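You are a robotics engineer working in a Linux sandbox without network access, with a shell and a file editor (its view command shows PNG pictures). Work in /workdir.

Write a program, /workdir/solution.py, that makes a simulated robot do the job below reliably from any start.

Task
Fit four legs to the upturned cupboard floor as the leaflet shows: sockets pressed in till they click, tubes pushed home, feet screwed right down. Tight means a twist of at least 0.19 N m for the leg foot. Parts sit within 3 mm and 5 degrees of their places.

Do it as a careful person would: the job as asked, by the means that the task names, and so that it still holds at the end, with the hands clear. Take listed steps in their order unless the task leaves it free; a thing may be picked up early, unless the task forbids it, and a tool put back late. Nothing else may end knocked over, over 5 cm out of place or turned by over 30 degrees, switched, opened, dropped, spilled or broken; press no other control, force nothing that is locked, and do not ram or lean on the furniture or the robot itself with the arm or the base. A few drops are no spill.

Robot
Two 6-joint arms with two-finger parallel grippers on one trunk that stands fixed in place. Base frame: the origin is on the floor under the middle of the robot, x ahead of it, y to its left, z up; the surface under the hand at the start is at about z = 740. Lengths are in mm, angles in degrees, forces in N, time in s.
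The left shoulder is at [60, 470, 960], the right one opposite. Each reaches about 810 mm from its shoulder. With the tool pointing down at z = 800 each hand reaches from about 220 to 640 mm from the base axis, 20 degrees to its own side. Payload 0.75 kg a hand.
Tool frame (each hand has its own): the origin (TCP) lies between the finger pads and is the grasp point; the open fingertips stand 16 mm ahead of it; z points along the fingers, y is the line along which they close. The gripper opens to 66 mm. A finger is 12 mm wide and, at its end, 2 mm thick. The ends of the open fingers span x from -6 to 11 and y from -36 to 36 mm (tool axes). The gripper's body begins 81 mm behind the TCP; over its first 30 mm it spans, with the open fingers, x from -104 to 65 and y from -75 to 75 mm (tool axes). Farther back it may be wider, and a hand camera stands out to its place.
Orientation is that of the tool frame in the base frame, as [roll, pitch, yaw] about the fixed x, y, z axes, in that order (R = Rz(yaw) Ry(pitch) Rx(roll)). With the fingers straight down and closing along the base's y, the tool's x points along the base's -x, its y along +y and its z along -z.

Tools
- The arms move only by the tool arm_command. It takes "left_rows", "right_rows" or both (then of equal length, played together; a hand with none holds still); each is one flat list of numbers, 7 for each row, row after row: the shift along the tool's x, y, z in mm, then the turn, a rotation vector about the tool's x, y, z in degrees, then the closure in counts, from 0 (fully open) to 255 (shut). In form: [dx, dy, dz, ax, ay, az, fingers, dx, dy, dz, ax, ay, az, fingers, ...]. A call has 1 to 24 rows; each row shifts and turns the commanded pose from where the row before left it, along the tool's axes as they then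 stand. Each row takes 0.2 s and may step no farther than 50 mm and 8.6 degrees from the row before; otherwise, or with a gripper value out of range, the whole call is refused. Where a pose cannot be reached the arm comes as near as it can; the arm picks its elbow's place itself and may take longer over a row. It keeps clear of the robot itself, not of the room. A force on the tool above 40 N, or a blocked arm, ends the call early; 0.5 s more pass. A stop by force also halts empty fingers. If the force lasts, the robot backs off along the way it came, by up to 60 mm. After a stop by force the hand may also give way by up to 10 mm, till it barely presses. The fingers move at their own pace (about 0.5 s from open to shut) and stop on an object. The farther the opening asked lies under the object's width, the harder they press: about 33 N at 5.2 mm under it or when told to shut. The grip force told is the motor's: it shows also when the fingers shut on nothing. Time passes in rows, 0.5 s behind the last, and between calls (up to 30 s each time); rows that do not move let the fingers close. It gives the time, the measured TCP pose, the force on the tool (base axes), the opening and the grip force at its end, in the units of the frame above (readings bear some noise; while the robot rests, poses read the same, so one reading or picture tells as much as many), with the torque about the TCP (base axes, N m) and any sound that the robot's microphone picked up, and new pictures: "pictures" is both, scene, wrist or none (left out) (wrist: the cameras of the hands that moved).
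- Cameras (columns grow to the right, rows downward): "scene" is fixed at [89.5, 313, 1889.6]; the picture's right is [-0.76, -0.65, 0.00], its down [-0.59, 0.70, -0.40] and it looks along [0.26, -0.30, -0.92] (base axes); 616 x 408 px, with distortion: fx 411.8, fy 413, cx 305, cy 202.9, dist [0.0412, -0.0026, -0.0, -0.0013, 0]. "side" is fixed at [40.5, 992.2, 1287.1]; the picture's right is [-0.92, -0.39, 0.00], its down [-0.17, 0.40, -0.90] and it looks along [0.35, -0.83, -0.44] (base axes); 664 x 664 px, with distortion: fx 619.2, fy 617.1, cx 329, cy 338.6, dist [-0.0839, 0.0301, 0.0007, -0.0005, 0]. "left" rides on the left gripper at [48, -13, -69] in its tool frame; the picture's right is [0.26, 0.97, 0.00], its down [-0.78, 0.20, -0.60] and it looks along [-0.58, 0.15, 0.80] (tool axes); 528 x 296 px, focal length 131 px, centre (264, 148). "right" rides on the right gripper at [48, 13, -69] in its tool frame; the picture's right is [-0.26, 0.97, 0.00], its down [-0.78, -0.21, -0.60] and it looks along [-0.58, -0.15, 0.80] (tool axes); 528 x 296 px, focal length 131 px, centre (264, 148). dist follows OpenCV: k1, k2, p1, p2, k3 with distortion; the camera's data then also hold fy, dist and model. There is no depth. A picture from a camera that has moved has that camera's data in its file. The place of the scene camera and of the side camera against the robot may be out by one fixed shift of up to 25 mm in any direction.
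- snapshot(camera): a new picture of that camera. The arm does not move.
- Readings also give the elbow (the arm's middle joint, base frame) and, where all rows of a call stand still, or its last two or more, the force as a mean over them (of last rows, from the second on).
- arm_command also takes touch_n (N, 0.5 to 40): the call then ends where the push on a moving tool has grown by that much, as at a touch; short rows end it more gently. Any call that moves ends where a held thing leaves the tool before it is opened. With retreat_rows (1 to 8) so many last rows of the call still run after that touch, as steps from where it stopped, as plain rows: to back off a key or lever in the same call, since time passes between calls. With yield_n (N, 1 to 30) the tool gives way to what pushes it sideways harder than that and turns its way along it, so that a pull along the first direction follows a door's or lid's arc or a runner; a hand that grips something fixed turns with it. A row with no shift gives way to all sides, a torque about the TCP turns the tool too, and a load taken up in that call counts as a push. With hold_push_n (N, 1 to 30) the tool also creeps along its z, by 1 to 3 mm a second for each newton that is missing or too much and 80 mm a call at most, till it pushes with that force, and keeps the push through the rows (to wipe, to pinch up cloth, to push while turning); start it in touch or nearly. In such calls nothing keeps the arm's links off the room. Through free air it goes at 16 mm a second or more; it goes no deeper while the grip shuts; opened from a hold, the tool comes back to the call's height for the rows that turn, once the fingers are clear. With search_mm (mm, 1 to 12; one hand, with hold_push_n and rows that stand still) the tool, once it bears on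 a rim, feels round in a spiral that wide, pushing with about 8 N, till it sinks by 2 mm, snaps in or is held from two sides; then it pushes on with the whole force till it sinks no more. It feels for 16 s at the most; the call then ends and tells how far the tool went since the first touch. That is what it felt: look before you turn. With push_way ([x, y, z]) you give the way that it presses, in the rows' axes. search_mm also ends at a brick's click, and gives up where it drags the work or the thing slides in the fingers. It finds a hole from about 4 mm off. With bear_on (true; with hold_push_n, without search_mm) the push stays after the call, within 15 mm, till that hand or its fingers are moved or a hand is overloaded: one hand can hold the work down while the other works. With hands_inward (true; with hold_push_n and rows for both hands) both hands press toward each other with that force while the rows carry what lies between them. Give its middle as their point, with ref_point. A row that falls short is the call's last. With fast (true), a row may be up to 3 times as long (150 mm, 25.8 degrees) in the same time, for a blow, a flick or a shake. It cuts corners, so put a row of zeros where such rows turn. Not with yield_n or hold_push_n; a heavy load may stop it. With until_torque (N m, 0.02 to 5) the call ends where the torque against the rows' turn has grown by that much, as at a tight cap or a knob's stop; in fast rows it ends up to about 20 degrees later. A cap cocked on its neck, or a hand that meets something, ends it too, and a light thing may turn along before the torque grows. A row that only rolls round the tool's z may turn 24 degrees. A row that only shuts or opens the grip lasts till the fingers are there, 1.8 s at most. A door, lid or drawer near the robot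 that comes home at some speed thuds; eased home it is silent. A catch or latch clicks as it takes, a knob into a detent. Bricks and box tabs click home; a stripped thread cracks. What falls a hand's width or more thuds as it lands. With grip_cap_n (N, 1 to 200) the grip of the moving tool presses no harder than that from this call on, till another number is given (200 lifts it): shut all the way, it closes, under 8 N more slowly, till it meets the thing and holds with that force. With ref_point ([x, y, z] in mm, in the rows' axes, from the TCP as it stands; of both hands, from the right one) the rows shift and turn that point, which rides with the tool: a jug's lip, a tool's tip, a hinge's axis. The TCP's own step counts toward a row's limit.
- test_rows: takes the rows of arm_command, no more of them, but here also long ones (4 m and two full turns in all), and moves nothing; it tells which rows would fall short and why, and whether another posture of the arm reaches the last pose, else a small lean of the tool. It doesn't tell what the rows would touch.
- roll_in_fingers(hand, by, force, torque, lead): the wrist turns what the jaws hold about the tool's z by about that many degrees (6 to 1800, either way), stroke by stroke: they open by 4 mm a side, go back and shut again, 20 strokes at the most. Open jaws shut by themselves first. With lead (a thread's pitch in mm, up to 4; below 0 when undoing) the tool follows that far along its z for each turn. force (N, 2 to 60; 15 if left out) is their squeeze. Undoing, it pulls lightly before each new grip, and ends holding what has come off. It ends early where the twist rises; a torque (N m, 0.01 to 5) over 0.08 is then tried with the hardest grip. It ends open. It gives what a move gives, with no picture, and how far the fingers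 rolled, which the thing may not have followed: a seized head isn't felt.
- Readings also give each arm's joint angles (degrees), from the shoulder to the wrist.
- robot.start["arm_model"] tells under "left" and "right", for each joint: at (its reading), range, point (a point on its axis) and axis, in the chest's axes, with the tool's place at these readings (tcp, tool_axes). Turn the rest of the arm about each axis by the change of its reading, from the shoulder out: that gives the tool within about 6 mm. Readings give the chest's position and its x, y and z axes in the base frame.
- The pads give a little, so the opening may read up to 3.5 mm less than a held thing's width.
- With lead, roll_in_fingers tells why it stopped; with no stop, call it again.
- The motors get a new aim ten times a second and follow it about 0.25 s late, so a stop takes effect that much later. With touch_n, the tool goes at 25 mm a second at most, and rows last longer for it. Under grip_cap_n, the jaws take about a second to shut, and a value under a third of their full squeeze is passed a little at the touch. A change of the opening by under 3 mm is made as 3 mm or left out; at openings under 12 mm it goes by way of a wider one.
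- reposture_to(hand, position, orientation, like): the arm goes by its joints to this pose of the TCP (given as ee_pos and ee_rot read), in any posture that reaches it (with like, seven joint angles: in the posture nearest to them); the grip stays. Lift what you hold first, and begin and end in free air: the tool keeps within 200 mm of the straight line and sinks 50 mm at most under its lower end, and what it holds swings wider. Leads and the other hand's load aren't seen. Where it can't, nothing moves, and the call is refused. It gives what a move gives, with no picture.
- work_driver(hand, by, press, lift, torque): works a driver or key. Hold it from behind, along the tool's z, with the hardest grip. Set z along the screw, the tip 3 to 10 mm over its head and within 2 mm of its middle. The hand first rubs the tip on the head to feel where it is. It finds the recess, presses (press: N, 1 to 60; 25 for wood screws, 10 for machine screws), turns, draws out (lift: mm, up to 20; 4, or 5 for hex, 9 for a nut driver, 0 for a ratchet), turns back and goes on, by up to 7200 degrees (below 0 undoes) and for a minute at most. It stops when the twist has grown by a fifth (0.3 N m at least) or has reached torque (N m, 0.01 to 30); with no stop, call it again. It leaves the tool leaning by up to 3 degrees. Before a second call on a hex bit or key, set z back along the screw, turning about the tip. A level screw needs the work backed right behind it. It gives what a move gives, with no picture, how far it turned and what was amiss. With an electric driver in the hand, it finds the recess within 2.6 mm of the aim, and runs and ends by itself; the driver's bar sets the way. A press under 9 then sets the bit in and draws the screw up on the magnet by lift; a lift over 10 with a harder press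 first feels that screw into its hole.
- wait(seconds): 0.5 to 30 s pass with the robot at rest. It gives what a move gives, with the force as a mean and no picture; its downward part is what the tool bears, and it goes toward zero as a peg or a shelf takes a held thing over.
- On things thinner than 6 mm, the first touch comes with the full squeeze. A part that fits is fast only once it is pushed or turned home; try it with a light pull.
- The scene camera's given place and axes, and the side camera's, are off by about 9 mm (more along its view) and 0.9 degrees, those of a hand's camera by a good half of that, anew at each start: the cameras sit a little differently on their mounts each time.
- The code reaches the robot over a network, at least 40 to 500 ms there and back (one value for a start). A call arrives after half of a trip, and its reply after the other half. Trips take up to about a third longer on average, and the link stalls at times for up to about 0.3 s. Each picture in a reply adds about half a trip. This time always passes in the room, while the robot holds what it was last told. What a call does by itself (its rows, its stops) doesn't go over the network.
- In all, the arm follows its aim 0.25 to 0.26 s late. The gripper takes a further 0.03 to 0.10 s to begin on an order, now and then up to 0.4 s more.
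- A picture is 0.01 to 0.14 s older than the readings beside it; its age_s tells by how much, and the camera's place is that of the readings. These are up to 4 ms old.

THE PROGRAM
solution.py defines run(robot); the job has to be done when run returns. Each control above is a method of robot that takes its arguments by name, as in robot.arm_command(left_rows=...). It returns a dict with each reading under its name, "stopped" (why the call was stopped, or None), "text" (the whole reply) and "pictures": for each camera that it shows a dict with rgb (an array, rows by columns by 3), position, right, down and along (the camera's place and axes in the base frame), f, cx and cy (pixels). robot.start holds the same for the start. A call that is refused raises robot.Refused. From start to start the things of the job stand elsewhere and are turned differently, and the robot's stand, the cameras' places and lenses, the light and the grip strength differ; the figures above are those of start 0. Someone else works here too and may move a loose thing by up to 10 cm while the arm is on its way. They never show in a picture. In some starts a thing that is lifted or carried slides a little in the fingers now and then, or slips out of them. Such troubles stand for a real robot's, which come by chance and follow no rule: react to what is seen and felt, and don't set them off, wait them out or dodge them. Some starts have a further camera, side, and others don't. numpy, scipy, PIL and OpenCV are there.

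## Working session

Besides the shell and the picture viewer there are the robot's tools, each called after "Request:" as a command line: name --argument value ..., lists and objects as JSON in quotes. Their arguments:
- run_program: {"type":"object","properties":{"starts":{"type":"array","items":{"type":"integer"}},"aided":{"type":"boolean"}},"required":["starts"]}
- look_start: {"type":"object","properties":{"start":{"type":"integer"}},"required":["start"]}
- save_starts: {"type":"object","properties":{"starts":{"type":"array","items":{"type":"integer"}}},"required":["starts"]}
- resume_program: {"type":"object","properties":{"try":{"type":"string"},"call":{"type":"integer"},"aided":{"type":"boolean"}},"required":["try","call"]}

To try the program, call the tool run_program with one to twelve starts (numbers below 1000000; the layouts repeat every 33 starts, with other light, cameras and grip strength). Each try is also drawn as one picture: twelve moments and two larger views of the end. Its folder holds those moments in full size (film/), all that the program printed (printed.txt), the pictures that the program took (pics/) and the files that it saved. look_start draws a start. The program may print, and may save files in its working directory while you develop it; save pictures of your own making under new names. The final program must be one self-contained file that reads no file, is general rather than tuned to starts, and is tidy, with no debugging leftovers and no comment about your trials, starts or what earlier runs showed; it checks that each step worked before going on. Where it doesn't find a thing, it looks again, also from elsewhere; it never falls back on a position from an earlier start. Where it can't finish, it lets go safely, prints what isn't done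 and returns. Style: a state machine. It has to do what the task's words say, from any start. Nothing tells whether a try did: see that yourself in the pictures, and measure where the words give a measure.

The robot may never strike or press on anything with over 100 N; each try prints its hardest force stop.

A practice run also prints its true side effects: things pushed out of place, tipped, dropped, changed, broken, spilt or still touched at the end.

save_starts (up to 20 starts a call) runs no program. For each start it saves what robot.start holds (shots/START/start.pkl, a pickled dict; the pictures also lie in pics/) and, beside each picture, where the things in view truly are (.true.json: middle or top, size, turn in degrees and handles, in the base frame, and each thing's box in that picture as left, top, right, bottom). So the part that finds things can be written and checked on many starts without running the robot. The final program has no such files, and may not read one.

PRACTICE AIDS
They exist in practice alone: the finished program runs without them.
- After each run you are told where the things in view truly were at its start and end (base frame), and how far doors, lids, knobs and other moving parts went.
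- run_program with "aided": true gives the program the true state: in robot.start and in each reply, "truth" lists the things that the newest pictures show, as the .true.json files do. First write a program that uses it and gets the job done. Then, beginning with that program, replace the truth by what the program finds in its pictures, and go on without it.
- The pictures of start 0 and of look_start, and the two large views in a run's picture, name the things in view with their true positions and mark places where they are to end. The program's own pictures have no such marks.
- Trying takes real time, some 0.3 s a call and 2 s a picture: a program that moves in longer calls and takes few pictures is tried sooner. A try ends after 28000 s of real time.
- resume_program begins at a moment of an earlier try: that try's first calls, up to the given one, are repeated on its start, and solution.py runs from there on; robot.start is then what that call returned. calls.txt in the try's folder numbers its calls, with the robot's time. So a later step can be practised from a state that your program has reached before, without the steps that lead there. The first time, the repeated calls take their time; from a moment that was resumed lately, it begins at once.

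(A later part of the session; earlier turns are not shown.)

```bash
cd /workdir && grep -n "=== SCREW\|TROUBLE" runs/029_start13/log.txt | head -20; awk '/=== SCREW/{c++} c==1' runs/029_start13/log.txt | cut -c1-190 | head -100
```

```text
624:=== SCREW call 419 t 922 
734:=== SCREW call 496 t 1102 
742:!!! TROUBLE the foot is not on its tube
762:=== SCREW call 512 t 1134 
770:!!! TROUBLE the foot is not on its tube
790:=== SCREW call 528 t 1166 
798:!!! TROUBLE the foot is not on its tube
818:=== SCREW call 544 t 1199 
826:!!! TROUBLE the foot is not on its tube
=== SCREW call 419 t 922 
 420  923.2 r rest<open                  P  456.0  -69.1 936.5 z   0.2   1.2 q6  -59 F  -1.0  -0.8  -3.8 M  0.02 e [-0.1 -2.2 -0.5 -0.0 -0.1  0.2] g 66.0  
 421  926.7 r travel<go                  P  455.0  -73.5 940.4 z  -0.2  -0.2 q6 -156 F -10.9 -11.9  -2.1 M -0.14 e [ 0.1 -0.8 -0.7  0.0  0.0 -0.6] g 66.0  
 422  929.5 r hook<settle                P  455.0  -70.9 933.3 z   0.3   0.2 q6 -158 F   3.0   1.8   2.3 M  0.11 e [ 0.3 -0.2 -1.3  0.2  0.9  0.2] g 66.0  
 423  930.6 r look<see_foot              P  454.9  -70.9 933.0 z   0.2   0.2 q6 -158 F   2.7   1.7   2.7 M  0.11 e [ 0.3 -0.3 -1.2  0.1  0.8  0.2] g 66.0  
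       TRUE tube(453,-74,823.0 t0 y-15) sock(453,-75,765.5 t0 y-29) foot(453,-74,890.0 t0 y156) pane(366,58,758.0 t0 y-89)
       see_panel 0.0s (array([368.9,  72.8, 758.2]), array([0.1, 0.1, 0.6]))
       see_foot 0.1s ('foot(453.1,-70.7,886.4 t0.0)', np.float64(8.6))
 424  932.8 r hook<settle                P  452.8  -70.2 927.2 z  -0.2  -0.3 q6 -157 F   3.5   2.5   2.1 M  0.11 e [ 0.2 -0.8 -0.5  0.2  0.3  0.3] g 66.0  
 425  935.4 r advance<advance_to         P  453.8  -69.5 905.6 z  -0.0  -0.0 q6 -157 F   0.0   0.1   4.2 M  0.08 e [ 0.2 -0.7 -0.1  0.2  0.0  0.4] g 66.0  
 426  936.9 r advance<advance_to         P  453.6  -69.7 901.7 z   0.0  -0.1 q6 -157 F   0.8   1.1   2.7 M  0.09 e [ 0.2 -0.6 -0.2  0.3  0.1  0.3] g 66.0  
 427  939.0 r rest<shut                  P  453.4  -69.3 900.8 z  -0.0  -0.0 q6 -157 F   4.2   3.4   6.1 M  0.00 e [ 0.2 -0.7 -0.3  0.2  0.3  0.3] g 52.5  
 428  941.5 r press<stroke               P  453.5  -69.4 900.4 z  -0.1  -0.2 q6 -157 F  -1.2  -1.8  14.0 M  0.03 e [0.2 0.7 0.5 0.3 0.1 0.2] g 52.5  
 429  943.5 r press<stroke               P  453.5  -69.5 900.3 z  -0.0  -0.0 q6 -157 F   4.2   3.7  19.8 M  0.04 e [0.2 1.4 0.5 0.2 0.3 0.2] g 52.5  
 430  947.6 r roll<stroke                P  453.1  -71.1 897.0 z  -0.5  -0.4 q6  158 F   1.5   0.3  17.1 M  0.10 e [0.3 1.1 0.4 0.1 0.2 0.3] g 52.5  
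 431  949.9 r relax<stroke               P  453.1  -70.7 897.5 z  -0.5  -0.4 q6  158 F   5.0   6.4   0.3 M -0.07 e [-0.2 -1.4 -0.8  0.1  0.3 -0.0] g 52.5  
 432  951.9 r rest<open                  P  452.9  -70.5 897.5 z  -0.6  -0.3 q6  158 F   0.3   0.6  -0.1 M -0.06 e [-0.2 -1.4 -0.7  0.0  0.3  0.0] g 66.0  
 433  953.0 r look<<lambda>              P  452.8  -70.5 897.4 z  -0.6  -0.3 q6  158 F   0.2   0.6   0.1 M -0.02 e [-0.2 -1.4 -0.8  0.0  0.3  0.0] g 66.0  
       TRUE tube(453,-74,823.0 t0 y-21) sock(453,-75,765.5 t0 y-29) foot(453,-74,886.5 t0 y-159) pane(366,58,758.0 t0 y-89)
       stroke 0.1s ('3.27', '')
 434  957.4 r roll<screw_down            P  454.0  -69.8 899.2 z  -0.3  -0.1 q6 -157 F   2.6   3.5   0.5 M -0.12 e [-0.1 -1.4 -0.5  0.0  0.3 -0.5] g 66.0  
 435  959.5 r rest<shut                  P  453.2  -70.7 899.0 z  -0.5  -0.2 q6 -157 F  -0.7  -0.6   0.4 M -0.04 e [-0.1 -1.3 -0.8  0.0  0.2 -0.3] g 52.8  
 436  962.0 r press<stroke               P  453.5  -70.6 898.1 z  -0.6  -0.4 q6 -157 F  -4.8  -4.5  13.6 M -0.02 e [-0.1  0.6  0.7  0.1  0.1  0.0] g 52.8  
 437  963.9 r press<stroke               P  453.4  -70.7 898.0 z  -0.6  -0.3 q6 -157 F  -3.2  -3.2  17.7 M -0.05 e [-0.1  1.3  0.7  0.1  0.3  0.1] g 52.8  
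 438  968.1 r roll<stroke                P  454.3  -71.5 894.4 z  -0.9  -0.5 q6  158 F   1.6   1.1  15.8 M  0.11 e [0.0 0.8 1.0 0.0 0.1 0.3] g 52.8  
 439  970.4 r relax<stroke               P  454.1  -71.3 895.7 z  -0.9  -0.5 q6  158 F  -0.4   0.6  -0.2 M -0.06 e [-0.2 -1.3 -0.9  0.1  0.3 -0.1] g 52.8  
 440  972.0 r rest<open                  P  454.3  -71.1 895.8 z  -0.9  -0.4 q6  158 F  -0.8  -0.1  -0.5 M -0.05 e [-0.1 -1.3 -0.9  0.1  0.4 -0.1] g 66.0  
 441  973.1 r look<<lambda>              P  454.4  -71.1 895.9 z  -0.9  -0.4 q6  158 F  -0.7   0.1  -0.7 M -0.07 e [-0.1 -1.3 -0.8  0.1  0.3 -0.1] g 66.0  
       TRUE tube(453,-74,823.0 t0 y-26) sock(453,-75,765.5 t0 y-29) foot(453,-74,883.5 t0 y-114) pane(366,58,758.0 t0 y-89)
       stroke 0.1s ('3.58', '')
 442  977.4 r roll<screw_down            P  455.5  -71.1 898.4 z  -0.7  -0.3 q6 -157 F  -0.2  -0.4   0.5 M -0.12 e [-0.1 -1.2 -0.4  0.1  0.1 -0.4] g 66.0  
 443  979.0 r rest<shut                  P  455.4  -70.9 898.3 z  -0.7  -0.2 q6 -157 F   1.9   2.4   0.4 M -0.08 e [-0.1 -1.2 -0.5  0.0  0.2 -0.3] g 54.0  
 444  981.5 r press<stroke               P  455.4  -71.0 897.9 z  -0.9  -0.5 q6 -157 F  -4.3  -3.7  14.3 M  0.03 e [-0.1  0.8  0.9  0.2 -0.1  0.0] g 54.0  
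 445  983.4 r press<stroke               P  455.3  -71.2 897.8 z  -0.8  -0.4 q6 -157 F   5.4   5.1  20.3 M -0.02 e [-0.1  1.5  0.6  0.1  0.3  0.0] g 54.0  
 446  987.6 r roll<stroke                P  455.7  -70.9 894.1 z  -1.0  -0.6 q6  158 F  -2.2  -2.2  15.4 M  0.11 e [-0.1  0.9  1.0  0.1  0.2  0.4] g 54.0  
 447  989.9 r relax<stroke               P  455.8  -71.2 894.8 z  -1.1  -0.7 q6  158 F  -2.4  -2.2  -0.6 M -0.04 e [-0.1 -1.4 -0.8  0.1  0.2 -0.2] g 54.0  
 448  991.4 r rest<open                  P  455.9  -70.9 894.9 z  -1.0  -0.6 q6  158 F   3.9   4.3  -0.1 M -0.04 e [-0.1 -1.3 -0.9  0.1  0.3 -0.2] g 66.0  
 449  992.5 r look<<lambda>              P  455.9  -71.0 894.9 z  -1.0  -0.6 q6  158 F   5.6   5.9   0.1 M -0.04 e [-0.1 -1.3 -0.9  0.1  0.3 -0.1] g 66.0  
       TRUE tube(452,-74,823.0 t0 y-32) sock(453,-75,765.5 t0 y-30) foot(452,-74,879.5 t0 y-69) pane(366,58,758.0 t0 y-89)
       stroke 0.1s ('3.68', '')
 450  996.8 r roll<screw_down            P  456.4  -71.0 895.0 z  -0.9  -0.5 q6 -157 F   3.6   4.2   0.2 M -0.14 e [-0.1 -1.3 -0.9  0.1  0.4 -0.4] g 66.0  
 451  998.3 r rest<shut                  P  456.4  -70.5 895.3 z  -0.9  -0.4 q6 -157 F   2.3   2.5   0.4 M -0.06 e [-0.1 -1.3 -0.9  0.1  0.6 -0.1] g 54.0  
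 452 1000.8 r press<stroke               P  456.5  -71.1 894.1 z  -1.0  -0.6 q6 -157 F  -4.1  -3.9  13.0 M -0.06 e [-0.1  0.8  0.2  0.1  0.3  0.1] g 54.0  
 453 1002.7 r press<stroke               P  456.4  -71.3 894.0 z  -1.0  -0.6 q6 -157 F  -1.9  -1.9  17.6 M -0.06 e [-0.1  1.4  0.5  0.1  0.2  0.1] g 54.0  
 454 1006.9 r roll<stroke                P  456.7  -70.2 892.8 z  -0.9  -0.4 q6  158 F   5.3   5.5  18.7 M  0.13 e [-0.1  1.3  0.5  0.1  0.5  0.3] g 54.0  
 455 1009.2 r relax<stroke               P  456.4  -70.3 893.3 z  -0.9  -0.5 q6  158 F   4.1   3.8   1.2 M -0.12 e [-0.2 -1.3 -1.0  0.1  0.3 -0.1] g 54.0  
 456 1011.0 r rest<open                  P  456.3  -69.8 893.2 z  -0.9  -0.4 q6  158 F   1.8   1.9   0.5 M -0.01 e [-0.2 -1.4 -0.9  0.0  0.3 -0.1] g 66.0  
 457 1012.1 r look<<lambda>              P  456.3  -69.9 893.2 z  -0.9  -0.4 q6  158 F   1.3   1.5   0.5 M -0.05 e [-0.1 -1.3 -1.0  0.0  0.4 -0.1] g 66.0  
       TRUE tube(453,-74,823.0 t0 y143) sock(453,-75,765.5 t0 y-30) foot(453,-74,878.5 t0 y-24) pane(366,58,758.0 t0 y-89)
       stroke 0.1s ('1.21', '')
 458 1016.5 r roll<screw_down            P  456.0  -70.9 894.1 z  -1.1  -0.7 q6 -156 F  -5.8  -5.4  -1.8 M -0.12 e [-0.1 -1.3 -0.8  0.1 -0.1 -0.7] g 66.0  
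 459 1018.6 r rest<shut                  P  456.0  -70.7 894.3 z  -1.0  -0.6 q6 -157 F  -2.0  -1.7  -0.1 M -0.08 e [-0.1 -1.2 -0.9  0.1  0.1 -0.3] g 53.7  
 460 1021.1 r press<stroke               P  455.9  -71.1 892.2 z  -1.1  -0.7 q6 -157 F  -4.8  -4.3  12.0 M -0.01 e [-0.1  0.8  0.2  0.1  0.5  0.0] g 53.7  
 461 1023.0 r press<stroke               P  455.9  -71.2 892.0 z  -1.1  -0.7 q6 -157 F   0.5   0.4  20.0 M -0.05 e [-0.1  1.5  0.7  0.1  0.2  0.0] g 53.7  
 462 1027.2 r roll<stroke                P  456.2  -70.6 892.0 z  -1.0  -0.7 q6  158 F  -1.6  -1.8  18.3 M  0.11 e [-0.2  1.4  0.8  0.2  0.3  0.3] g 53.7  
 463 1029.8 r relax<stroke               P  455.7  -70.9 892.6 z  -1.0  -0.9 q6  158 F  -3.4  -3.4   0.0 M -0.05 e [-0.2 -1.3 -0.9  0.2  0.2 -0.1] g 53.7  
 464 1031.3 r rest<open                  P  455.7  -70.7 892.8 z  -1.1  -0.8 q6  158 F  -3.7  -3.3  -1.8 M -0.07 e [-0.1 -1.3 -0.9  0.0  0.2 -0.1] g 65.7  
 465 1032.5 r look<<lambda>              P  455.8  -70.7 893.0 z  -1.0  -0.8 q6  158 F  -3.4  -3.0  -1.5 M -0.07 e [-0.2 -1.3 -0.9  0.1  0.2 -0.1] g 65.7  
       TRUE tube(452,-75,823.0 t0 y-172) sock(453,-75,765.5 t0 y-30) foot(452,-75,878.5 t0 y22) pane(366,58,758.0 t0 y-89)
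       stroke 0.1s ('0.01', '')
 466 1036.9 r roll<screw_down            P  457.1  -70.4 894.2 z  -0.8  -0.6 q6 -157 F   6.0   6.0   1.1 M -0.11 e [-0.1 -1.3 -0.7  0.1  0.3 -0.5] g 65.7  
 467 1038.9 r rest<shut                  P  456.8  -70.9 894.6 z  -0.9  -0.7 q6 -157 F  -1.4  -1.5   0.2 M -0.08 e [-0.1 -1.3 -0.6  0.2 -0.0 -0.2] g 54.0  
 468 1041.5 r press<stroke               P  457.1  -71.1 892.6 z  -1.2  -0.9 q6 -157 F  -3.0  -2.3  16.8 M -0.02 e [-0.1  1.1  0.9  0.1  0.2  0.1] g 54.0  
 469 1043.4 r press<stroke               P  456.9  -71.2 892.3 z  -1.1  -0.9 q6 -157 F  -1.5  -1.6  21.6 M -0.02 e [-0.1  1.8  1.1  0.1  0.1  0.1] g 54.0  
 470 1045.9 r press<stroke               P  457.3  -71.2 892.1 z  -1.0  -0.8 q6 -157 F   4.5   4.3  37.7 M -0.02 e [-0.1  3.6  1.9  0.1  0.3  0.1] g 54.0  
 471 1048.5 r roll<stroke                P  455.9  -72.4 891.9 z  -1.3  -1.0 q6  -37 F  -3.8  -4.0  36.1 M  0.13 e [-0.1  3.8  1.6  0.0  0.1  0.6] g 53.7  
 472 1051.8 r relax<stroke               P  455.9  -72.4 893.1 z  -1.3  -1.1 q6  -37 F  -0.2   0.3   0.2 M -0.02 e [-0.1 -1.4 -0.7  0.2  0.1 -0.3] g 53.7  
 473 1053.3 r rest<open                  P  456.4  -71.9 892.9 z  -1.2  -1.0 q6  -37 F   5.4   6.1   0.6 M -0.04 e [-0.2 -1.5 -0.6  0.2  0.2 -0.3] g 65.7  
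 474 1054.5 r look<<lambda>              P  456.4  -72.0 892.9 z  -1.2  -1.0 q6  -37 F   7.4   7.4   1.2 M -0.04 e [-0.1 -1.4 -0.7  0.2  0.3 -0.3] g 65.7  
       TRUE tube(452,-75,823.0 t0 y77) sock(453,-75,765.5 t0 y-30) foot(452,-75,878.5 t0 y-98) pane(366,58,758.0 t0 y-89)
       stroke 0.1s ('0.28', '')
 475 1056.8 r advance<screw_down         P  455.4  -72.3 921.1 z  -1.6  -1.3 q6  -37 F   0.8   0.7  -4.0 M -0.04 e [-0.2 -2.2 -1.1  0.1  0.2 -0.2] g 65.7  
 476 1058.0 r look<see_foot              P  455.5  -72.2 921.6 z  -1.6  -1.3 q6  -37 F   0.7   0.7  -4.1 M  0.01 e [-0.2 -2.2 -0.9  0.1  0.1 -0.2] g 65.7  
       TRUE tube(452,-75,823.0 t0 y77) sock(453,-75,765.5 t0 y-30) foot(452,-75,878.5 t0 y-98) pane(366,58,758.0 t0 y-89)
       see_panel 0.0s (array([368.0,  72.9, 759.5]), array([0.2, 0.1, 0.7]))
       see_foot 0.1s ('foot(454.4,-71.1,877.4 t0.0)', np.float64(-1.4))
=== CHOOSE call 476 t 1058 
=== PICK call 476 t 1058 right foot(444.7,-400.2,760.9 t0.0) pitch 0 open 66 -> hole 1
 477 1059.6 r rest<open                  P  455.8  -72.2 922.0 z  -1.4  -1.2 q6  -37 F   0.7   1.1  -3.6 M  0.00 e [-0.2 -2.1 -1.0  0.1  0.2 -0.3] g 65.7  
 478 1063.3 r travel<go                  P  447.5 -398.2 835.6 z   0.7  -0.0 q6   -5 F   0.8   0.2   2.7 M  0.13 e [-0.3 -0.5  0.1  0.2 -0.1  0.1] g 65.7  
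 479 1064.4 r look<approach              P  447.4 -398.3 835.4 z   0.7  -0.0 q6   -5 F   0.5   0.6   2.9 M  0.08 e [-0.3 -0.5  0.0  0.2 -0.0  0.1] g 65.7  
       TRUE foot(443,-405,760.5 t0 y106)
       find_parts 0.2s foot(446.4,-401.4,760.9 t0.1)
 480 1067.4 r hook<settle                P  443.2 -403.9 799.2 z  -0.3  -0.0 q6   -5 F  -1.4  -0.9   2.3 M  0.10 e [ 0.2 -0.4 -0.4  0.2  0.5 -0.1] g 65.7  
 481 1070.1 r hook<settle                P  446.8 -401.5 803.8 z  -0.1  -0.1 q6   -5 F   0.9  -0.1   2.5 M  0.05 e [ 0.2 -0.4 -0.2  0.4  0.2 -0.3] g 65.7  
 482 1071.3 r look<pick                  P  446.5 -401.4 803.7 z  -0.1  -0.1 q6   -5 F   1.5   0.0   2.1 M  0.05 e [ 0.1 -0.4 -0.2  0.4  0.2 -0.4] g 65.7  
       TRUE foot(443,-405,760.5 t0 y106)
       align_part foot(446.3,-401.6,761.4 t0.3) 65 1.00
 483 1074.0 r advance<advance_to         P  447.0 -401.5 777.0 z  -0.2  -0.1 q6   -5 F   0.9   0.0   3.0 M  0.07 e [ 0.2 -0.5 -0.0  0.3  0.0 -0.2] g 65.7  
 484 1075.5 r rest<shut                  P  446.8 -401.3 776.8 z  -0.2  -0.1 q6   -5 F  -1.5  -0.5   3.8 M -0.05 e [ 0.2 -0.5 -0.1  0.3  0.1  0.1] g 53.7  
 485 1077.9 r advance<pick               P  448.2 -401.1 806.9 z  -0.3  -0.2 q6   -5 F  -0.3  -0.4  -6.3 M  0.10 e [ 0.1 -1.8 -0.6  0.4  0.2 -0.2] g 53.7  
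=== FIT call 485 t 1078 
 486 1082.9 r travel<go                  P  283.9  -75.6 942.0 z  -0.0  -0.6 q6    1 F  -4.5  -7.8  -1.7 M  0.07 e [-0.1 -0.6 -1.1  0.3  0.2  0.1] g 53.7  
 487 1084.0 r look<aim_at_seat           P  284.0  -75.5 942.0 z   0.0  -0.5 q6    1 F  -3.5  -7.2  -0.7 M  0.09 e [-0.0 -0.5 -1.1  0.3  0.3  0.1] g 53.7  
       TRUE tube(283,-76,823.0 t0 y17) sock(283,-76,765.5 t0 y-136) foot(282,-79,928.5 t0 y152) pane(366,58,758.0 t0 y-89)
       see_load 0.0s (array([ 1.1, -0.2, 14.5]), array([-1.1, -0.2]), 'foot(283.6,-76.7,927.5 t1.5)', 'share 1.00')
       see_panel 0.0s (array([366.4,  70.7, 757.4]), array([-0.1, -0.0,  0.4]))
 488 1087.0 r hook<settle                P  284.5  -72.0 926.3 z   0.8   1.1 q6    1 F   0.9  -1.0   2.3 M  0.10 e [ 0.2 -0.5 -0.4  0.3  0.2  0.2] g 53.7  
 489 1088.2 r look<aim_at_seat           P  284.3  -72.0 926.0 z   0.8   1.1 q6    1 F   0.9   0.1   2.5 M  0.10 e [ 0.2 -0.5 -0.4  0.3  0.3  0.2] g 53.7  
       TRUE tube(283,-76,823.0 t0 y17) sock(283,-76,765.5 t0 y-136) foot(282,-74,913.0 t2 y152) pane(366,58,758.0 t0 y-89)
```

```bash
cd /workdir && grep -n "=== SCREW\|TROUBLE" runs/029_start19/log.txt | head -20; awk '/=== SCREW/{c++} c==1' runs/029_start19/log.txt | cut -c1-170 | head -48
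```

```text
728:=== SCREW call 495 t 1015 
742:!!! TROUBLE the fingers did not get down around the foot
764:=== SCREW call 518 t 1056 
772:!!! TROUBLE the foot is not on its tube
794:=== SCREW call 536 t 1087 
828:!!! TROUBLE the fingers did not close on the foot as they should
850:=== SCREW call 575 t 1167 
944:=== SCREW call 640 t 1301 
1019:!!! TROUBLE the fingers did not close on the foot as they should
=== SCREW call 495 t 1015 
 496 1015.8 l rest<open                  P   66.2  217.0 1057.6 z  -1.0  -1.0 q6    0 F   0.5  -0.7   0.4 M  0.01 e [-0.1 -0.4 -0.5  0.0 -0.0 -0.1] g 65.8  
 497 1021.1 l travel<go                  P  263.6  -53.6 940.8 z  -0.3   0.5 q6 -158 F  -6.8  17.8  -4.0 M -0.13 e [ 0.3 -0.7 -0.8  0.1 -0.3 -0.6] g 65.8  
 498 1023.5 l hook<settle                P  269.5  -55.9 926.6 z  -0.0   0.3 q6 -159 F   7.5 -19.8   1.2 M  0.13 e [ 0.3 -2.0 -0.3  0.1  0.1  0.1] g 65.8  
 499 1025.8 l hook<settle                P  266.2  -52.8 932.9 z  -0.2   0.5 q6 -158 F   1.6  -7.2  -1.5 M  0.13 e [ 0.3 -1.8 -1.2  0.1  0.2  0.3] g 65.8  
 500 1026.7 l look<see_foot              P  266.3  -52.8 933.1 z  -0.2   0.5 q6 -158 F   1.8  -6.6  -1.1 M  0.07 e [ 0.3 -1.8 -1.1  0.1  0.1  0.3] g 65.8  
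       TRUE tube(271,-53,823.0 t0 y-74) sock(271,-53,765.5 t0 y-60) foot(271,-54,890.0 t0 y135) pane(355,82,758.0 t0 y-89)
       see_panel 0.0s (array([354.5,  91.4, 755.3]), array([-0.2,  0.2,  0.2]))
       see_foot 0.1s ('foot(269.6,-53.4,886.3 t0.0)', np.float64(10.1))
 501 1028.6 l hook<settle                P  269.9  -54.5 931.6 z   0.3  -0.4 q6 -158 F   4.6 -12.3   0.9 M  0.09 e [ 0.3 -1.7 -0.8 -0.0  0.1  0.4] g 65.8  
 502 1029.9 l trim<settle                P  268.9  -51.4 931.7 z   0.1   0.2 q6 -158 F   0.3  -2.5  -1.9 M  0.11 e [ 0.3 -1.3 -1.6 -0.0  0.4  0.4] g 65.8  
 503 1031.2 l trim<settle                P  270.3  -53.8 931.9 z   0.4  -0.4 q6 -158 F  -0.7   0.8  -2.6 M  0.07 e [ 0.3 -1.5 -1.2 -0.1  0.1  0.4] g 65.8  
 504 1034.1 l advance<advance_to         P  271.9  -56.6 907.1 z   0.7  -1.2 q6 -158 F   4.3 -10.1   2.5 M  0.07 e [ 0.3 -1.5 -0.2 -0.1 -0.1  0.4] g 65.8  
 505 1035.6 l advance<advance_to         P  272.1  -57.0 903.4 z   0.8  -1.3 q6 -158 F   3.9  -9.7   2.1 M -0.01 e [ 0.3 -1.5  0.0 -0.1 -0.3  0.5] g 65.8  
!!! TROUBLE the fingers did not get down around the foot
=== RECOVER call 505 t 1036 
 506 1036.9 l relax<get_clear            P  272.3  -59.1 909.5 z   0.8  -1.9 q6 -158 F  -5.7  16.2  -2.3 M -0.04 e [-0.0 -0.9 -0.6  0.0 -0.4  0.0] g 65.8  
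 507 1038.0 l rest<get_clear             P  272.4  -59.2 909.6 z   0.8  -1.9 q6 -158 F  -5.8  15.3  -2.3 M  0.00 e [-0.0 -1.0 -0.5  0.0 -0.4  0.0] g 65.8  
 508 1039.2 l rest<open                  P  272.4  -59.3 909.7 z   0.8  -1.9 q6 -158 F  -5.7  14.0  -2.4 M -0.02 e [-0.0 -1.0 -0.4  0.0 -0.5  0.0] g 65.8  
 509 1040.2 l travel<get_clear           P  271.8  -58.3 954.9 z   0.7  -1.5 q6 -158 F  -6.0  16.8  -3.3 M  0.06 e [ 0.0 -1.9  1.7 -0.1 -1.4 -0.1] g 65.8  
 510 1041.2 l anchor<get_clear           P  271.8  -58.3 949.0 z   0.6  -1.3 q6 -158 F   5.6 -12.5   1.7 M  0.06 e [ 0.0 -1.8  0.4 -0.0 -0.4 -0.1] g 65.8  
 511 1045.8 l travel<go                  P  324.1   89.2 981.8 z  -0.4   0.4 q6   -1 F   6.0 -10.4   2.3 M  0.11 e [ 0.2 -1.8 -0.2  0.1  0.1  0.2] g 65.8  
 512 1046.7 l look<look_at               P  324.1   89.3 981.8 z  -0.4   0.4 q6   -1 F   6.6 -10.6   1.5 M  0.08 e [ 0.1 -1.7 -0.2  0.1  0.1  0.2] g 65.8  
       TRUE pane(355,82,758.0 t0 y-89)
       see_panel 0.0s (array([352.1,  87.2, 758.4]), array([0.5, 0.0, 1.0]))
 513 1048.8 l travel<go                  P  211.1  -27.3 960.1 z  18.5  -8.4 q6  -15 F   0.8   1.3   2.8 M -0.06 e [-0.4 -0.3  0.2  0.6 -0.9 -1.2] g 65.8  
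 514 1049.8 l look<look_at               P  211.1  -27.3 959.9 z  18.5  -8.4 q6  -15 F  -0.0   1.5   2.3 M -0.07 e [-0.4 -0.4  0.2  0.6 -0.9 -1.2] g 65.8  
       TRUE tube(271,-53,823.0 t0 y-74) sock(271,-53,765.5 t0 y-60) foot(271,-54,890.0 t0 y135) pane(355,82,758.0 t0 y-89)
 515 1051.6 l travel<go                  P  296.9    7.4 955.2 z  -7.3 -19.1 q6   14 F   1.8  -2.9   2.4 M  0.06 e [ 0.2 -0.4 -0.8 -0.4  0.3  0.4] g 65.8  
 516 1052.5 l look<look_at               P  296.4    7.2 955.1 z  -7.5 -19.2 q6   14 F   1.1  -2.7   2.5 M  0.01 e [ 0.1 -0.4 -0.7 -0.1  0.2  0.2] g 65.8  
       TRUE tube(271,-53,823.0 t0 y-74) sock(271,-53,765.5 t0 y-60) foot(271,-54,890.0 t0 y135) pane(355,82,758.0 t0 y-89)
       see_panel 0.0s (array([352.4,  89.5, 758.5]), array([ 0.2, -0.1,  0.9]))
       find_parts 0.1s 
=== CHOOSE call 516 t 1052 
 517 1055.5 l travel<park                P   70.3  216.8 1057.0 z  -1.2  -1.1 q6    1 F   1.6  -6.2   2.8 M -0.12 e [-1.1 -0.4 -0.7  0.2  0.2 -1.0] g 65.8  
 518 1056.4 l anchor<park                P   66.9  217.2 1056.9 z  -1.2  -1.0 q6    1 F   1.7   1.4  -2.4 M -0.12 e [-0.4 -0.4 -0.7  0.2  0.1 -0.3] g 65.8  
```

```bash
cd /workdir && sed -n '764,830p' runs/029_start19/log.txt | grep -v "travel\|anchor\|look_at\|rest<open\|find_parts" | cut -c1-160 | head -60; python3 rv.py 029_19 500 523 541 580 && cp v/a.png v/b.png && python3 rv.py 029_13 423 476 501 517 && python3 -c "
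import cv2,numpy as np
a=cv2.imread('/workdir/v/a.png');b=cv2.imread('/workdir/v/b.png');cv2.imwrite('/workdir/v/a.png',np.vstack([b,a]))"
```

```text
=== SCREW call 518 t 1056 
 521 1064.2 r hook<settle                P  271.7  -55.1 937.2 z   0.3   0.2 q6 -157 F   1.4   1.2   3.1 M  0.10 e [ 0.2 -0.3 -0.2  0.3 -0.0  0.1] g 65.6  
 522 1065.5 r trim<settle                P  268.5  -56.8 936.0 z  -0.6  -0.4 q6 -157 F  -0.1  -1.2   1.6 M  0.00 e [ 0.2 -0.4 -0.3  0.0  0.1  0.1] g 65.6  
 523 1066.4 r look<see_foot              P  268.4  -56.8 935.8 z  -0.6  -0.4 q6 -157 F  -0.6  -1.9   1.5 M  0.02 e [ 0.2 -0.4 -0.3  0.0  0.1  0.0] g 65.6  
       TRUE tube(271,-53,823.0 t0 y-74) sock(271,-53,765.5 t0 y-60) foot(271,-54,890.0 t0 y135) pane(355,82,758.0 t0 y-89)
       see_panel 0.2s (array([353.1,  90.1, 756.9]), array([-0.0,  0.0,  0.0]))
!!! TROUBLE the foot is not on its tube
=== RECOVER call 523 t 1066 
 524 1068.1 r relax<get_clear            P  269.3  -55.9 935.5 z  -0.3  -0.2 q6 -157 F  -0.7   0.7  -0.9 M -0.02 e [-0.2 -1.1 -0.7  0.1  0.1 -0.2] g 65.6  
 525 1069.2 r rest<get_clear             P  269.4  -55.9 935.5 z  -0.2  -0.2 q6 -157 F   0.8   1.8  -0.5 M -0.04 e [-0.2 -1.0 -0.8  0.2  0.2 -0.3] g 65.6  
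       TRUE pane(355,82,758.0 t0 y-89)
       see_panel 0.0s (array([350.6,  92.4, 757.6]), array([-0.6, -0.1,  0.0]))
       TRUE tube(271,-53,823.0 t0 y-74) sock(271,-53,765.5 t0 y-60) foot(271,-54,890.0 t0 y135) pane(355,82,758.0 t0 y-89)
       TRUE tube(271,-53,823.0 t0 y-74) sock(271,-53,765.5 t0 y-60) foot(271,-54,890.0 t0 y135) pane(355,82,758.0 t0 y-89)
       see_panel 0.0s (array([352.1,  89.9, 755.8]), array([-0.3, -0.2,  0.4]))
=== CHOOSE call 534 t 1084 
=== SCREW call 536 t 1087 
 539 1095.6 l hook<settle                P  269.9  -56.5 929.4 z  -0.3   0.4 q6 -159 F   5.4 -14.7   1.1 M  0.03 e [ 0.2 -3.1  2.2  0.2 -1.5  0.3] g 65.8  
 540 1097.7 l hook<settle                P  267.3  -55.4 931.6 z   0.2   0.2 q6 -158 F   3.5 -12.0  -0.9 M  0.13 e [ 0.4 -2.8  1.0 -0.1 -0.7  0.3] g 65.8  
 541 1098.6 l look<see_foot              P  267.4  -55.3 931.8 z   0.2   0.2 q6 -158 F   3.7 -11.1  -0.5 M  0.09 e [ 0.3 -2.8  1.0 -0.1 -0.7  0.3] g 65.8  
       TRUE tube(271,-53,823.0 t0 y-74) sock(271,-53,765.5 t0 y-60) foot(271,-54,890.0 t0 y135) pane(355,82,758.0 t0 y-89)
       see_panel 0.0s (array([354.3,  91.5, 755.5]), array([-0.3,  0.2,  0.3]))
       see_foot 0.1s ('foot(269.6,-53.7,886.8 t0.1)', np.float64(10.2))
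 542 1100.2 l trim<settle                P  269.4  -52.8 932.8 z   0.6   0.8 q6 -158 F   1.1  -4.4  -1.9 M  0.14 e [ 0.3 -2.8  1.1  0.1 -0.8  0.1] g 65.8  
 543 1101.5 l trim<settle                P  269.8  -54.1 932.4 z   0.8   0.5 q6 -158 F   7.0 -19.7   1.7 M  0.11 e [ 0.3 -2.8  1.1 -0.0 -0.9  0.2] g 65.8  
 544 1104.4 l advance<advance_to         P  269.7  -52.8 904.6 z   0.8   0.3 q6 -158 F   6.6 -16.7   0.9 M -0.01 e [ 0.2 -2.1  0.3  0.1 -0.5  0.0] g 65.8  
 545 1106.3 l rest<shut                  P  270.5  -52.4 903.9 z   0.8   0.2 q6 -158 F   5.9 -16.0   0.5 M  0.04 e [ 0.1 -2.0 -0.1  0.1 -0.2  0.0] g 54.1  
 546 1108.7 l press<stroke               P  270.3  -50.9 903.5 z   1.0   0.0 q6 -158 F  -1.3   3.8   9.3 M  0.01 e [ 0.3  0.3  0.8 -0.2  0.1  0.2] g 54.1  
 547 1110.4 l press<stroke               P  270.5  -50.6 903.3 z   1.0   0.0 q6 -158 F  -0.4   0.8  18.4 M  0.03 e [ 0.3  1.4  1.2 -0.2  0.1  0.2] g 54.1  
 548 1114.3 l roll<stroke                P  268.5  -52.3 898.9 z   0.3  -0.2 q6  157 F  -0.1  -2.2  15.2 M  0.14 e [0.3 1.0 1.1 0.4 0.6 0.4] g 53.9  
 549 1116.4 l relax<stroke               P  268.2  -52.5 899.2 z   0.2  -0.0 q6  157 F  -0.7   0.4   0.6 M  0.00 e [ 0.0 -2.5  1.1 -0.1 -1.1 -0.2] g 53.7  
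 551 1118.7 l look<<lambda>              P  268.3  -52.2 899.5 z   0.3  -0.1 q6  157 F   0.1   0.2  -1.7 M -0.07 e [ 0.0 -2.3  0.8 -0.1 -0.9 -0.1] g 65.8  
       TRUE tube(271,-53,823.0 t0 y-80) sock(271,-53,765.5 t0 y-60) foot(271,-53,886.5 t0 y-180) pane(355,82,758.0 t0 y-89)
       stroke 0.1s ('4.45', '')
 552 1122.7 l roll<screw_down            P  267.5  -50.4 896.1 z   0.1   0.2 q6 -158 F   3.4  -8.9  -1.1 M -0.13 e [-0.0 -2.1 -0.1 -0.0 -0.5 -0.2] g 65.8  
 553 1124.0 l rest<shut                  P  267.7  -50.8 896.4 z   0.2   0.1 q6 -158 F   1.4  -3.4  -0.7 M -0.01 e [ 0.0 -2.1 -0.1 -0.1 -0.4 -0.1] g 52.9  
 554 1126.3 l press<stroke               P  267.8  -50.0 895.9 z   0.3  -0.3 q6 -158 F   4.2 -10.4  13.4 M  0.02 e [-0.1  0.5  0.4 -0.1  0.4 -0.2] g 52.9  
 555 1128.0 l press<stroke               P  267.9  -50.1 895.7 z   0.2   0.0 q6 -158 F  -2.7   6.4  15.4 M  0.05 e [-0.1  0.6  1.5 -0.2 -0.3 -0.1] g 52.9  
 556 1129.8 l press<stroke               P  267.4  -49.1 895.6 z   0.2  -0.1 q6 -158 F  -1.2   2.9  16.4 M -0.01 e [-0.1  1.4  0.8 -0.1  0.1 -0.1] g 52.9  
 557 1133.7 l roll<stroke                P  266.5  -49.8 891.4 z  -0.2   0.1 q6  156 F  -1.4   1.7  13.6 M  0.13 e [-0.0  0.9  0.9  0.1  0.2  0.4] g 52.5  
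 558 1135.8 l relax<stroke               P  266.0  -49.6 891.8 z  -0.2  -0.1 q6  156 F   7.3 -16.9   1.2 M  0.08 e [ 0.0 -2.0  0.2 -0.1 -0.4 -0.2] g 52.5  
 560 1139.3 l look<<lambda>              P  266.2  -49.5 891.8 z  -0.2  -0.1 q6  156 F   1.0  -2.1   0.3 M -0.01 e [ 0.0 -2.0  0.2 -0.1 -0.4 -0.2] g 65.5  
       TRUE tube(272,-53,823.0 t0 y-88) sock(271,-53,765.5 t0 y-61) foot(272,-53,883.5 t0 y-134) pane(355,82,758.0 t0 y-89)
       stroke 0.1s ('4.18', '')
 561 1143.3 l roll<screw_down            P  265.2  -48.6 890.6 z  -0.4   0.0 q6 -159 F   2.2  -5.7  -1.5 M -0.11 e [-0.0 -1.9 -0.3  0.1 -0.2 -0.2] g 65.5  
 562 1145.5 l rest<shut                  P  265.0  -48.1 890.9 z  -0.4   0.0 q6 -159 F   2.2  -6.0  -0.4 M -0.01 e [-0.0 -1.7 -0.5  0.1 -0.2 -0.1] g 51.0  
!!! TROUBLE the fingers did not close on the foot as they should
=== RECOVER call 562 t 1146 
 563 1146.7 l relax<get_clear            P  265.0  -48.1 890.7 z  -0.4  -0.1 q6 -159 F   6.8 -16.9   0.2 M  0.01 e [-0.0 -2.2  0.4 -0.1 -0.5 -0.1] g 51.0  
```

View /workdir/v/a.png

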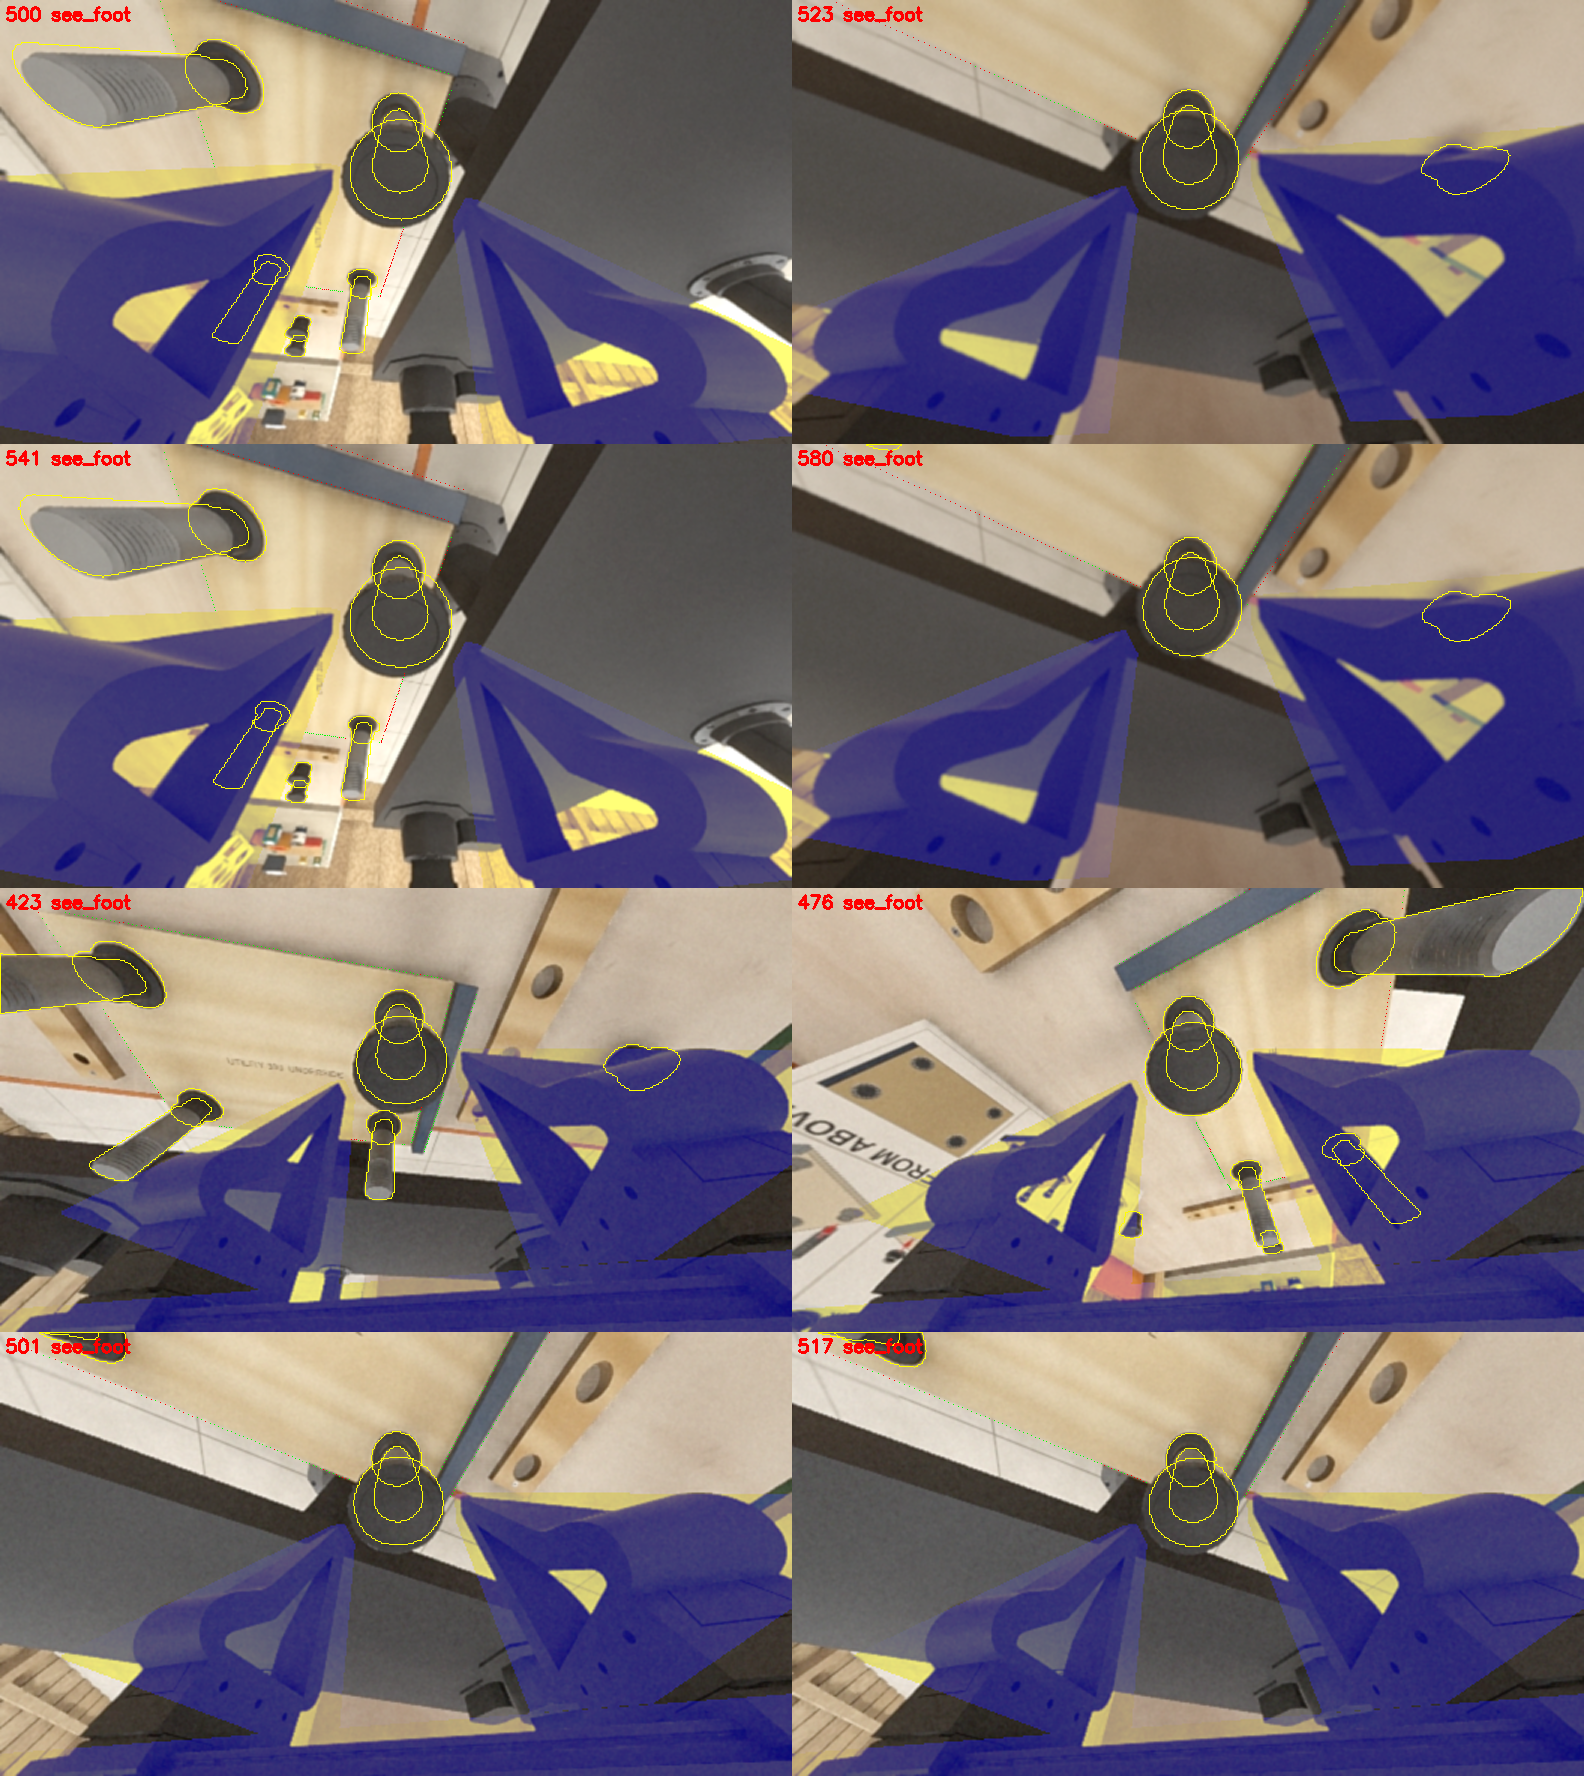

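```bash
cd /workdir && awk '/=== SCREW/{c++} c==1' runs/029_start9/log.txt | grep -v "travel\|anchor\|look_at\|rest<open\|find_parts\|look<<\|stroke 0" | cut -c1-200 | head -64 | sed -n '1,12p;36,64p'
```

```text
=== SCREW call 524 t 1121 
 527 1127.4 r hook<settle                P  519.9 -143.1 936.9 z  -0.0   0.3 q6 -157 F   8.7   5.4  -1.2 M  0.10 e [ 0.3 -2.4  0.1  0.1 -0.3  0.6] g 65.7  
 528 1128.9 r trim<settle                P  517.0 -141.4 937.5 z  -0.7   0.6 q6 -157 F  -0.3  -0.7  -3.1 M  0.09 e [ 0.3 -2.4  0.2  0.2 -0.7  0.5] g 65.7  
 529 1129.9 r look<see_foot              P  517.0 -141.3 937.8 z  -0.6   0.6 q6 -157 F  -2.8  -2.5  -4.0 M  0.09 e [ 0.3 -2.3  0.0  0.2 -0.6  0.5] g 65.7  
       TRUE tube(526,-134,823.0 t0 y-16) sock(525,-134,765.5 t0 y52) foot(526,-134,890.0 t0 y136) pane(440,0,758.0 t0 y-90)
       see_panel 0.0s (array([434.2,   4.2, 757.9]), array([-0.0,  0.2, -0.3]))
       see_foot 0.1s ('foot(518.2,-140.3,888.3 t0.0)', np.float64(10.6))
 530 1132.5 r hook<settle                P  519.5 -139.0 929.9 z   0.3   0.2 q6 -157 F  16.2  11.0   2.0 M  0.11 e [ 0.2 -2.6  0.4  0.2 -0.4  0.3] g 65.7  
 531 1134.0 r trim<settle                P  516.6 -140.9 930.6 z  -0.2  -0.3 q6 -156 F  10.1   6.5   0.1 M  0.08 e [ 0.2 -2.1 -0.3  0.2 -0.1  0.2] g 65.7  
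 532 1135.5 r trim<settle                P  518.6 -140.1 930.9 z   0.4   0.1 q6 -156 F   3.9   2.1  -1.5 M  0.07 e [ 0.2 -1.9 -0.6  0.0  0.1  0.2] g 65.7  
 533 1138.0 r advance<advance_to         P  519.4 -139.4 903.5 z   0.4   0.1 q6 -156 F  16.1  11.2   0.4 M -0.03 e [ 0.2 -2.3  0.0  0.0 -0.2  0.2] g 65.7  
 534 1139.9 r rest<shut                  P  518.2 -140.0 908.1 z   0.4   0.1 q6 -157 F   1.9   1.3  -1.8 M -0.01 e [ 0.2 -1.8 -0.1  0.0 -0.6  0.3] g 52.4  
 561 1207.2 r relax<stroke               P  518.7 -140.5 894.4 z  -0.8  -0.4 q6  156 F  -8.4  -5.6   0.1 M -0.08 e [-0.0 -1.1 -1.3  0.1  0.2 -0.2] g 53.9  
       TRUE tube(525,-134,823.0 t0 y144) sock(525,-134,765.5 t0 y52) foot(525,-134,878.5 t0 y-41) pane(440,0,758.0 t0 y-90)
 564 1213.8 r roll<screw_down            P  520.4 -139.8 895.6 z  -0.4  -0.3 q6 -158 F   0.1   0.7   0.1 M -0.10 e [-0.0 -1.3 -0.8  0.2  0.2 -0.3] g 65.7  
 565 1215.7 r rest<shut                  P  520.6 -140.0 897.7 z  -0.4  -0.2 q6 -159 F  -1.9  -0.9   0.2 M -0.03 e [ 0.0 -1.1 -0.7  0.2  0.1  0.1] g 53.9  
 566 1218.2 r press<stroke               P  520.6 -139.5 894.7 z  -0.5  -0.2 q6 -159 F   5.7   4.5  16.7 M -0.04 e [-0.1  1.0  0.2  0.1  0.7 -0.2] g 53.9  
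 567 1222.2 r roll<stroke                P  519.6 -138.7 894.7 z  -0.8  -0.3 q6  155 F   0.6   0.9  14.6 M  0.14 e [-0.2  0.7  0.8  0.0  0.1  0.5] g 53.9  
 568 1224.5 r relax<stroke               P  519.4 -138.8 899.6 z  -0.7  -0.3 q6  155 F -12.6  -8.3  -2.3 M -0.03 e [-0.1 -1.1 -0.7  0.1 -0.3 -0.1] g 53.9  
       TRUE tube(525,-134,823.0 t0 y-170) sock(525,-134,765.5 t0 y52) foot(525,-134,878.5 t0 y5) pane(440,0,758.0 t0 y-90)
 571 1231.3 r roll<screw_down            P  519.4 -139.2 897.8 z  -0.7  -0.2 q6 -159 F  -4.4  -2.8  -1.8 M -0.12 e [-0.0 -1.0 -1.2  0.1  0.1 -0.4] g 65.7  
 572 1232.8 r rest<shut                  P  520.3 -138.9 899.8 z  -0.6  -0.2 q6 -160 F  -3.1  -2.0   0.3 M  0.03 e [-0.0 -1.2 -0.5  0.1 -0.3 -0.0] g 53.9  
 573 1235.9 r press<stroke               P  519.7 -139.2 897.1 z  -0.8  -0.1 q6 -160 F  -1.3  -0.5  17.3 M -0.10 e [-0.1  1.9 -0.1 -0.1  1.0 -0.1] g 53.9  
 574 1237.8 r press<stroke               P  519.8 -139.1 896.8 z  -0.8  -0.1 q6 -160 F   7.9   6.4  25.9 M -0.05 e [-0.1  2.2  0.6 -0.1  0.6 -0.1] g 53.9  
 575 1239.6 r press<stroke               P  519.8 -139.1 896.4 z  -0.8  -0.1 q6 -160 F  -6.8  -4.5  29.1 M -0.02 e [-0.1  3.5  1.2 -0.1  0.7 -0.1] g 53.9  
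 576 1241.5 r press<stroke               P  518.9 -139.9 898.1 z  -0.9  -0.3 q6 -160 F   1.1   1.0  37.2 M -0.01 e [-0.1  4.5  1.7 -0.1  0.3 -0.1] g 53.9  stopped in row 5 (right hand): the force on t
!!! TROUBLE stopped in row 5 (right hand): the force on the tool passed its limit at 40 N (the readings are from after the stop); the commanded pose is now the measured one
```

```bash
cd /workdir && ls; ls runs | sed 's/_start.*//' | uniq -c | tr '\n' ' '; ls runs/029_start9 | head -20; head -30 runs/029_start9/calls.txt | cut -c1-200
```

```text
aj.py
an1.py
an2.py
an3.py
build.sh
cal0.pkl
cal24.pkl
calfits.pkl
d1.py
d2.py
ed.py
ex1.py
ex2.py
ex_core.py
geo.py
kin.py
lay.py
leaf.py
lib.py
maps.pkl
mont.py
pics
runs
rv.py
s2.py
s3.py
s4.py
s5.py
shots
show.py
sim.py
solution.py
src
start0
t1.py
t10.py
t2.py
t3.py
t4.py
t5.py
t6.py
t7.py
t8.py
t9.py
tr.py
v
ws24.pkl
      1 003       1 004       1 005       1 006       1 007       1 008       1 009       1 010       1 011       1 012       1 013       1 014       1 015       1 016       1 017       1 018       1 019       1 020       1 021       1 022       1 023       6 024       2 025       1 026       1 027       4 028       6 029 calls.txt
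dev.pkl
film
film.png
log.txt
pics
printed.txt
solution.py
1 1.0 s reposture_to
2 4.3 s arm_command
3 5.3 s reposture_to
4 6.4 s reposture_to
5 10.0 s arm_command
6 11.1 s reposture_to
7 11.5 s snapshot
8 15.3 s arm_command
9 16.3 s arm_command
10 19.8 s arm_command
11 20.8 s arm_command
12 23.6 s arm_command
13 24.7 s arm_command
14 28.9 s arm_command
15 30.0 s arm_command
16 32.6 s arm_command
17 33.6 s arm_command
18 37.2 s arm_command
19 38.2 s arm_command
20 40.2 s arm_command
21 41.2 s arm_command
22 45.7 s arm_command
23 46.8 s arm_command
24 49.4 s arm_command
25 50.4 s arm_command
26 52.6 s arm_command
27 53.6 s arm_command
28 57.3 s arm_command
29 58.4 s reposture_to
30 66.8 s arm_command
```

```bash
cd /workdir && for r in runs/0[01]* runs/02[0-3]*; do echo "$r $(wc -l < $r/printed.txt) $(grep -c -i 'twist\|torque\|tight' $r/printed.txt) $(grep -c until_torque $r/solution.py)"; done; grep -l -i "twist" runs/*/printed.txt
```

```text
runs/003_start0 99 0 0
runs/004_start0 59 0 0
runs/005_start0 60 0 0
runs/006_start0 56 0 0
runs/007_start0 72 0 0
runs/008_start0 65 0 0
runs/009_start0 37 0 0
runs/010_start0 44 0 0
runs/011_start0 38 0 0
runs/012_start0 45 0 0
runs/013_start0 88 0 0
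runs/014_start0 33 0 0
runs/015_start0 24 0 0
runs/016_start0 59 0 0
runs/017_start0 80 0 0
runs/018_start0 88 0 0
runs/019_start0 98 0 0
runs/020_start0 13 0 0
runs/021_start0 183 0 0
runs/022_start0 98 8 2
runs/023_start0 24 0 0
```

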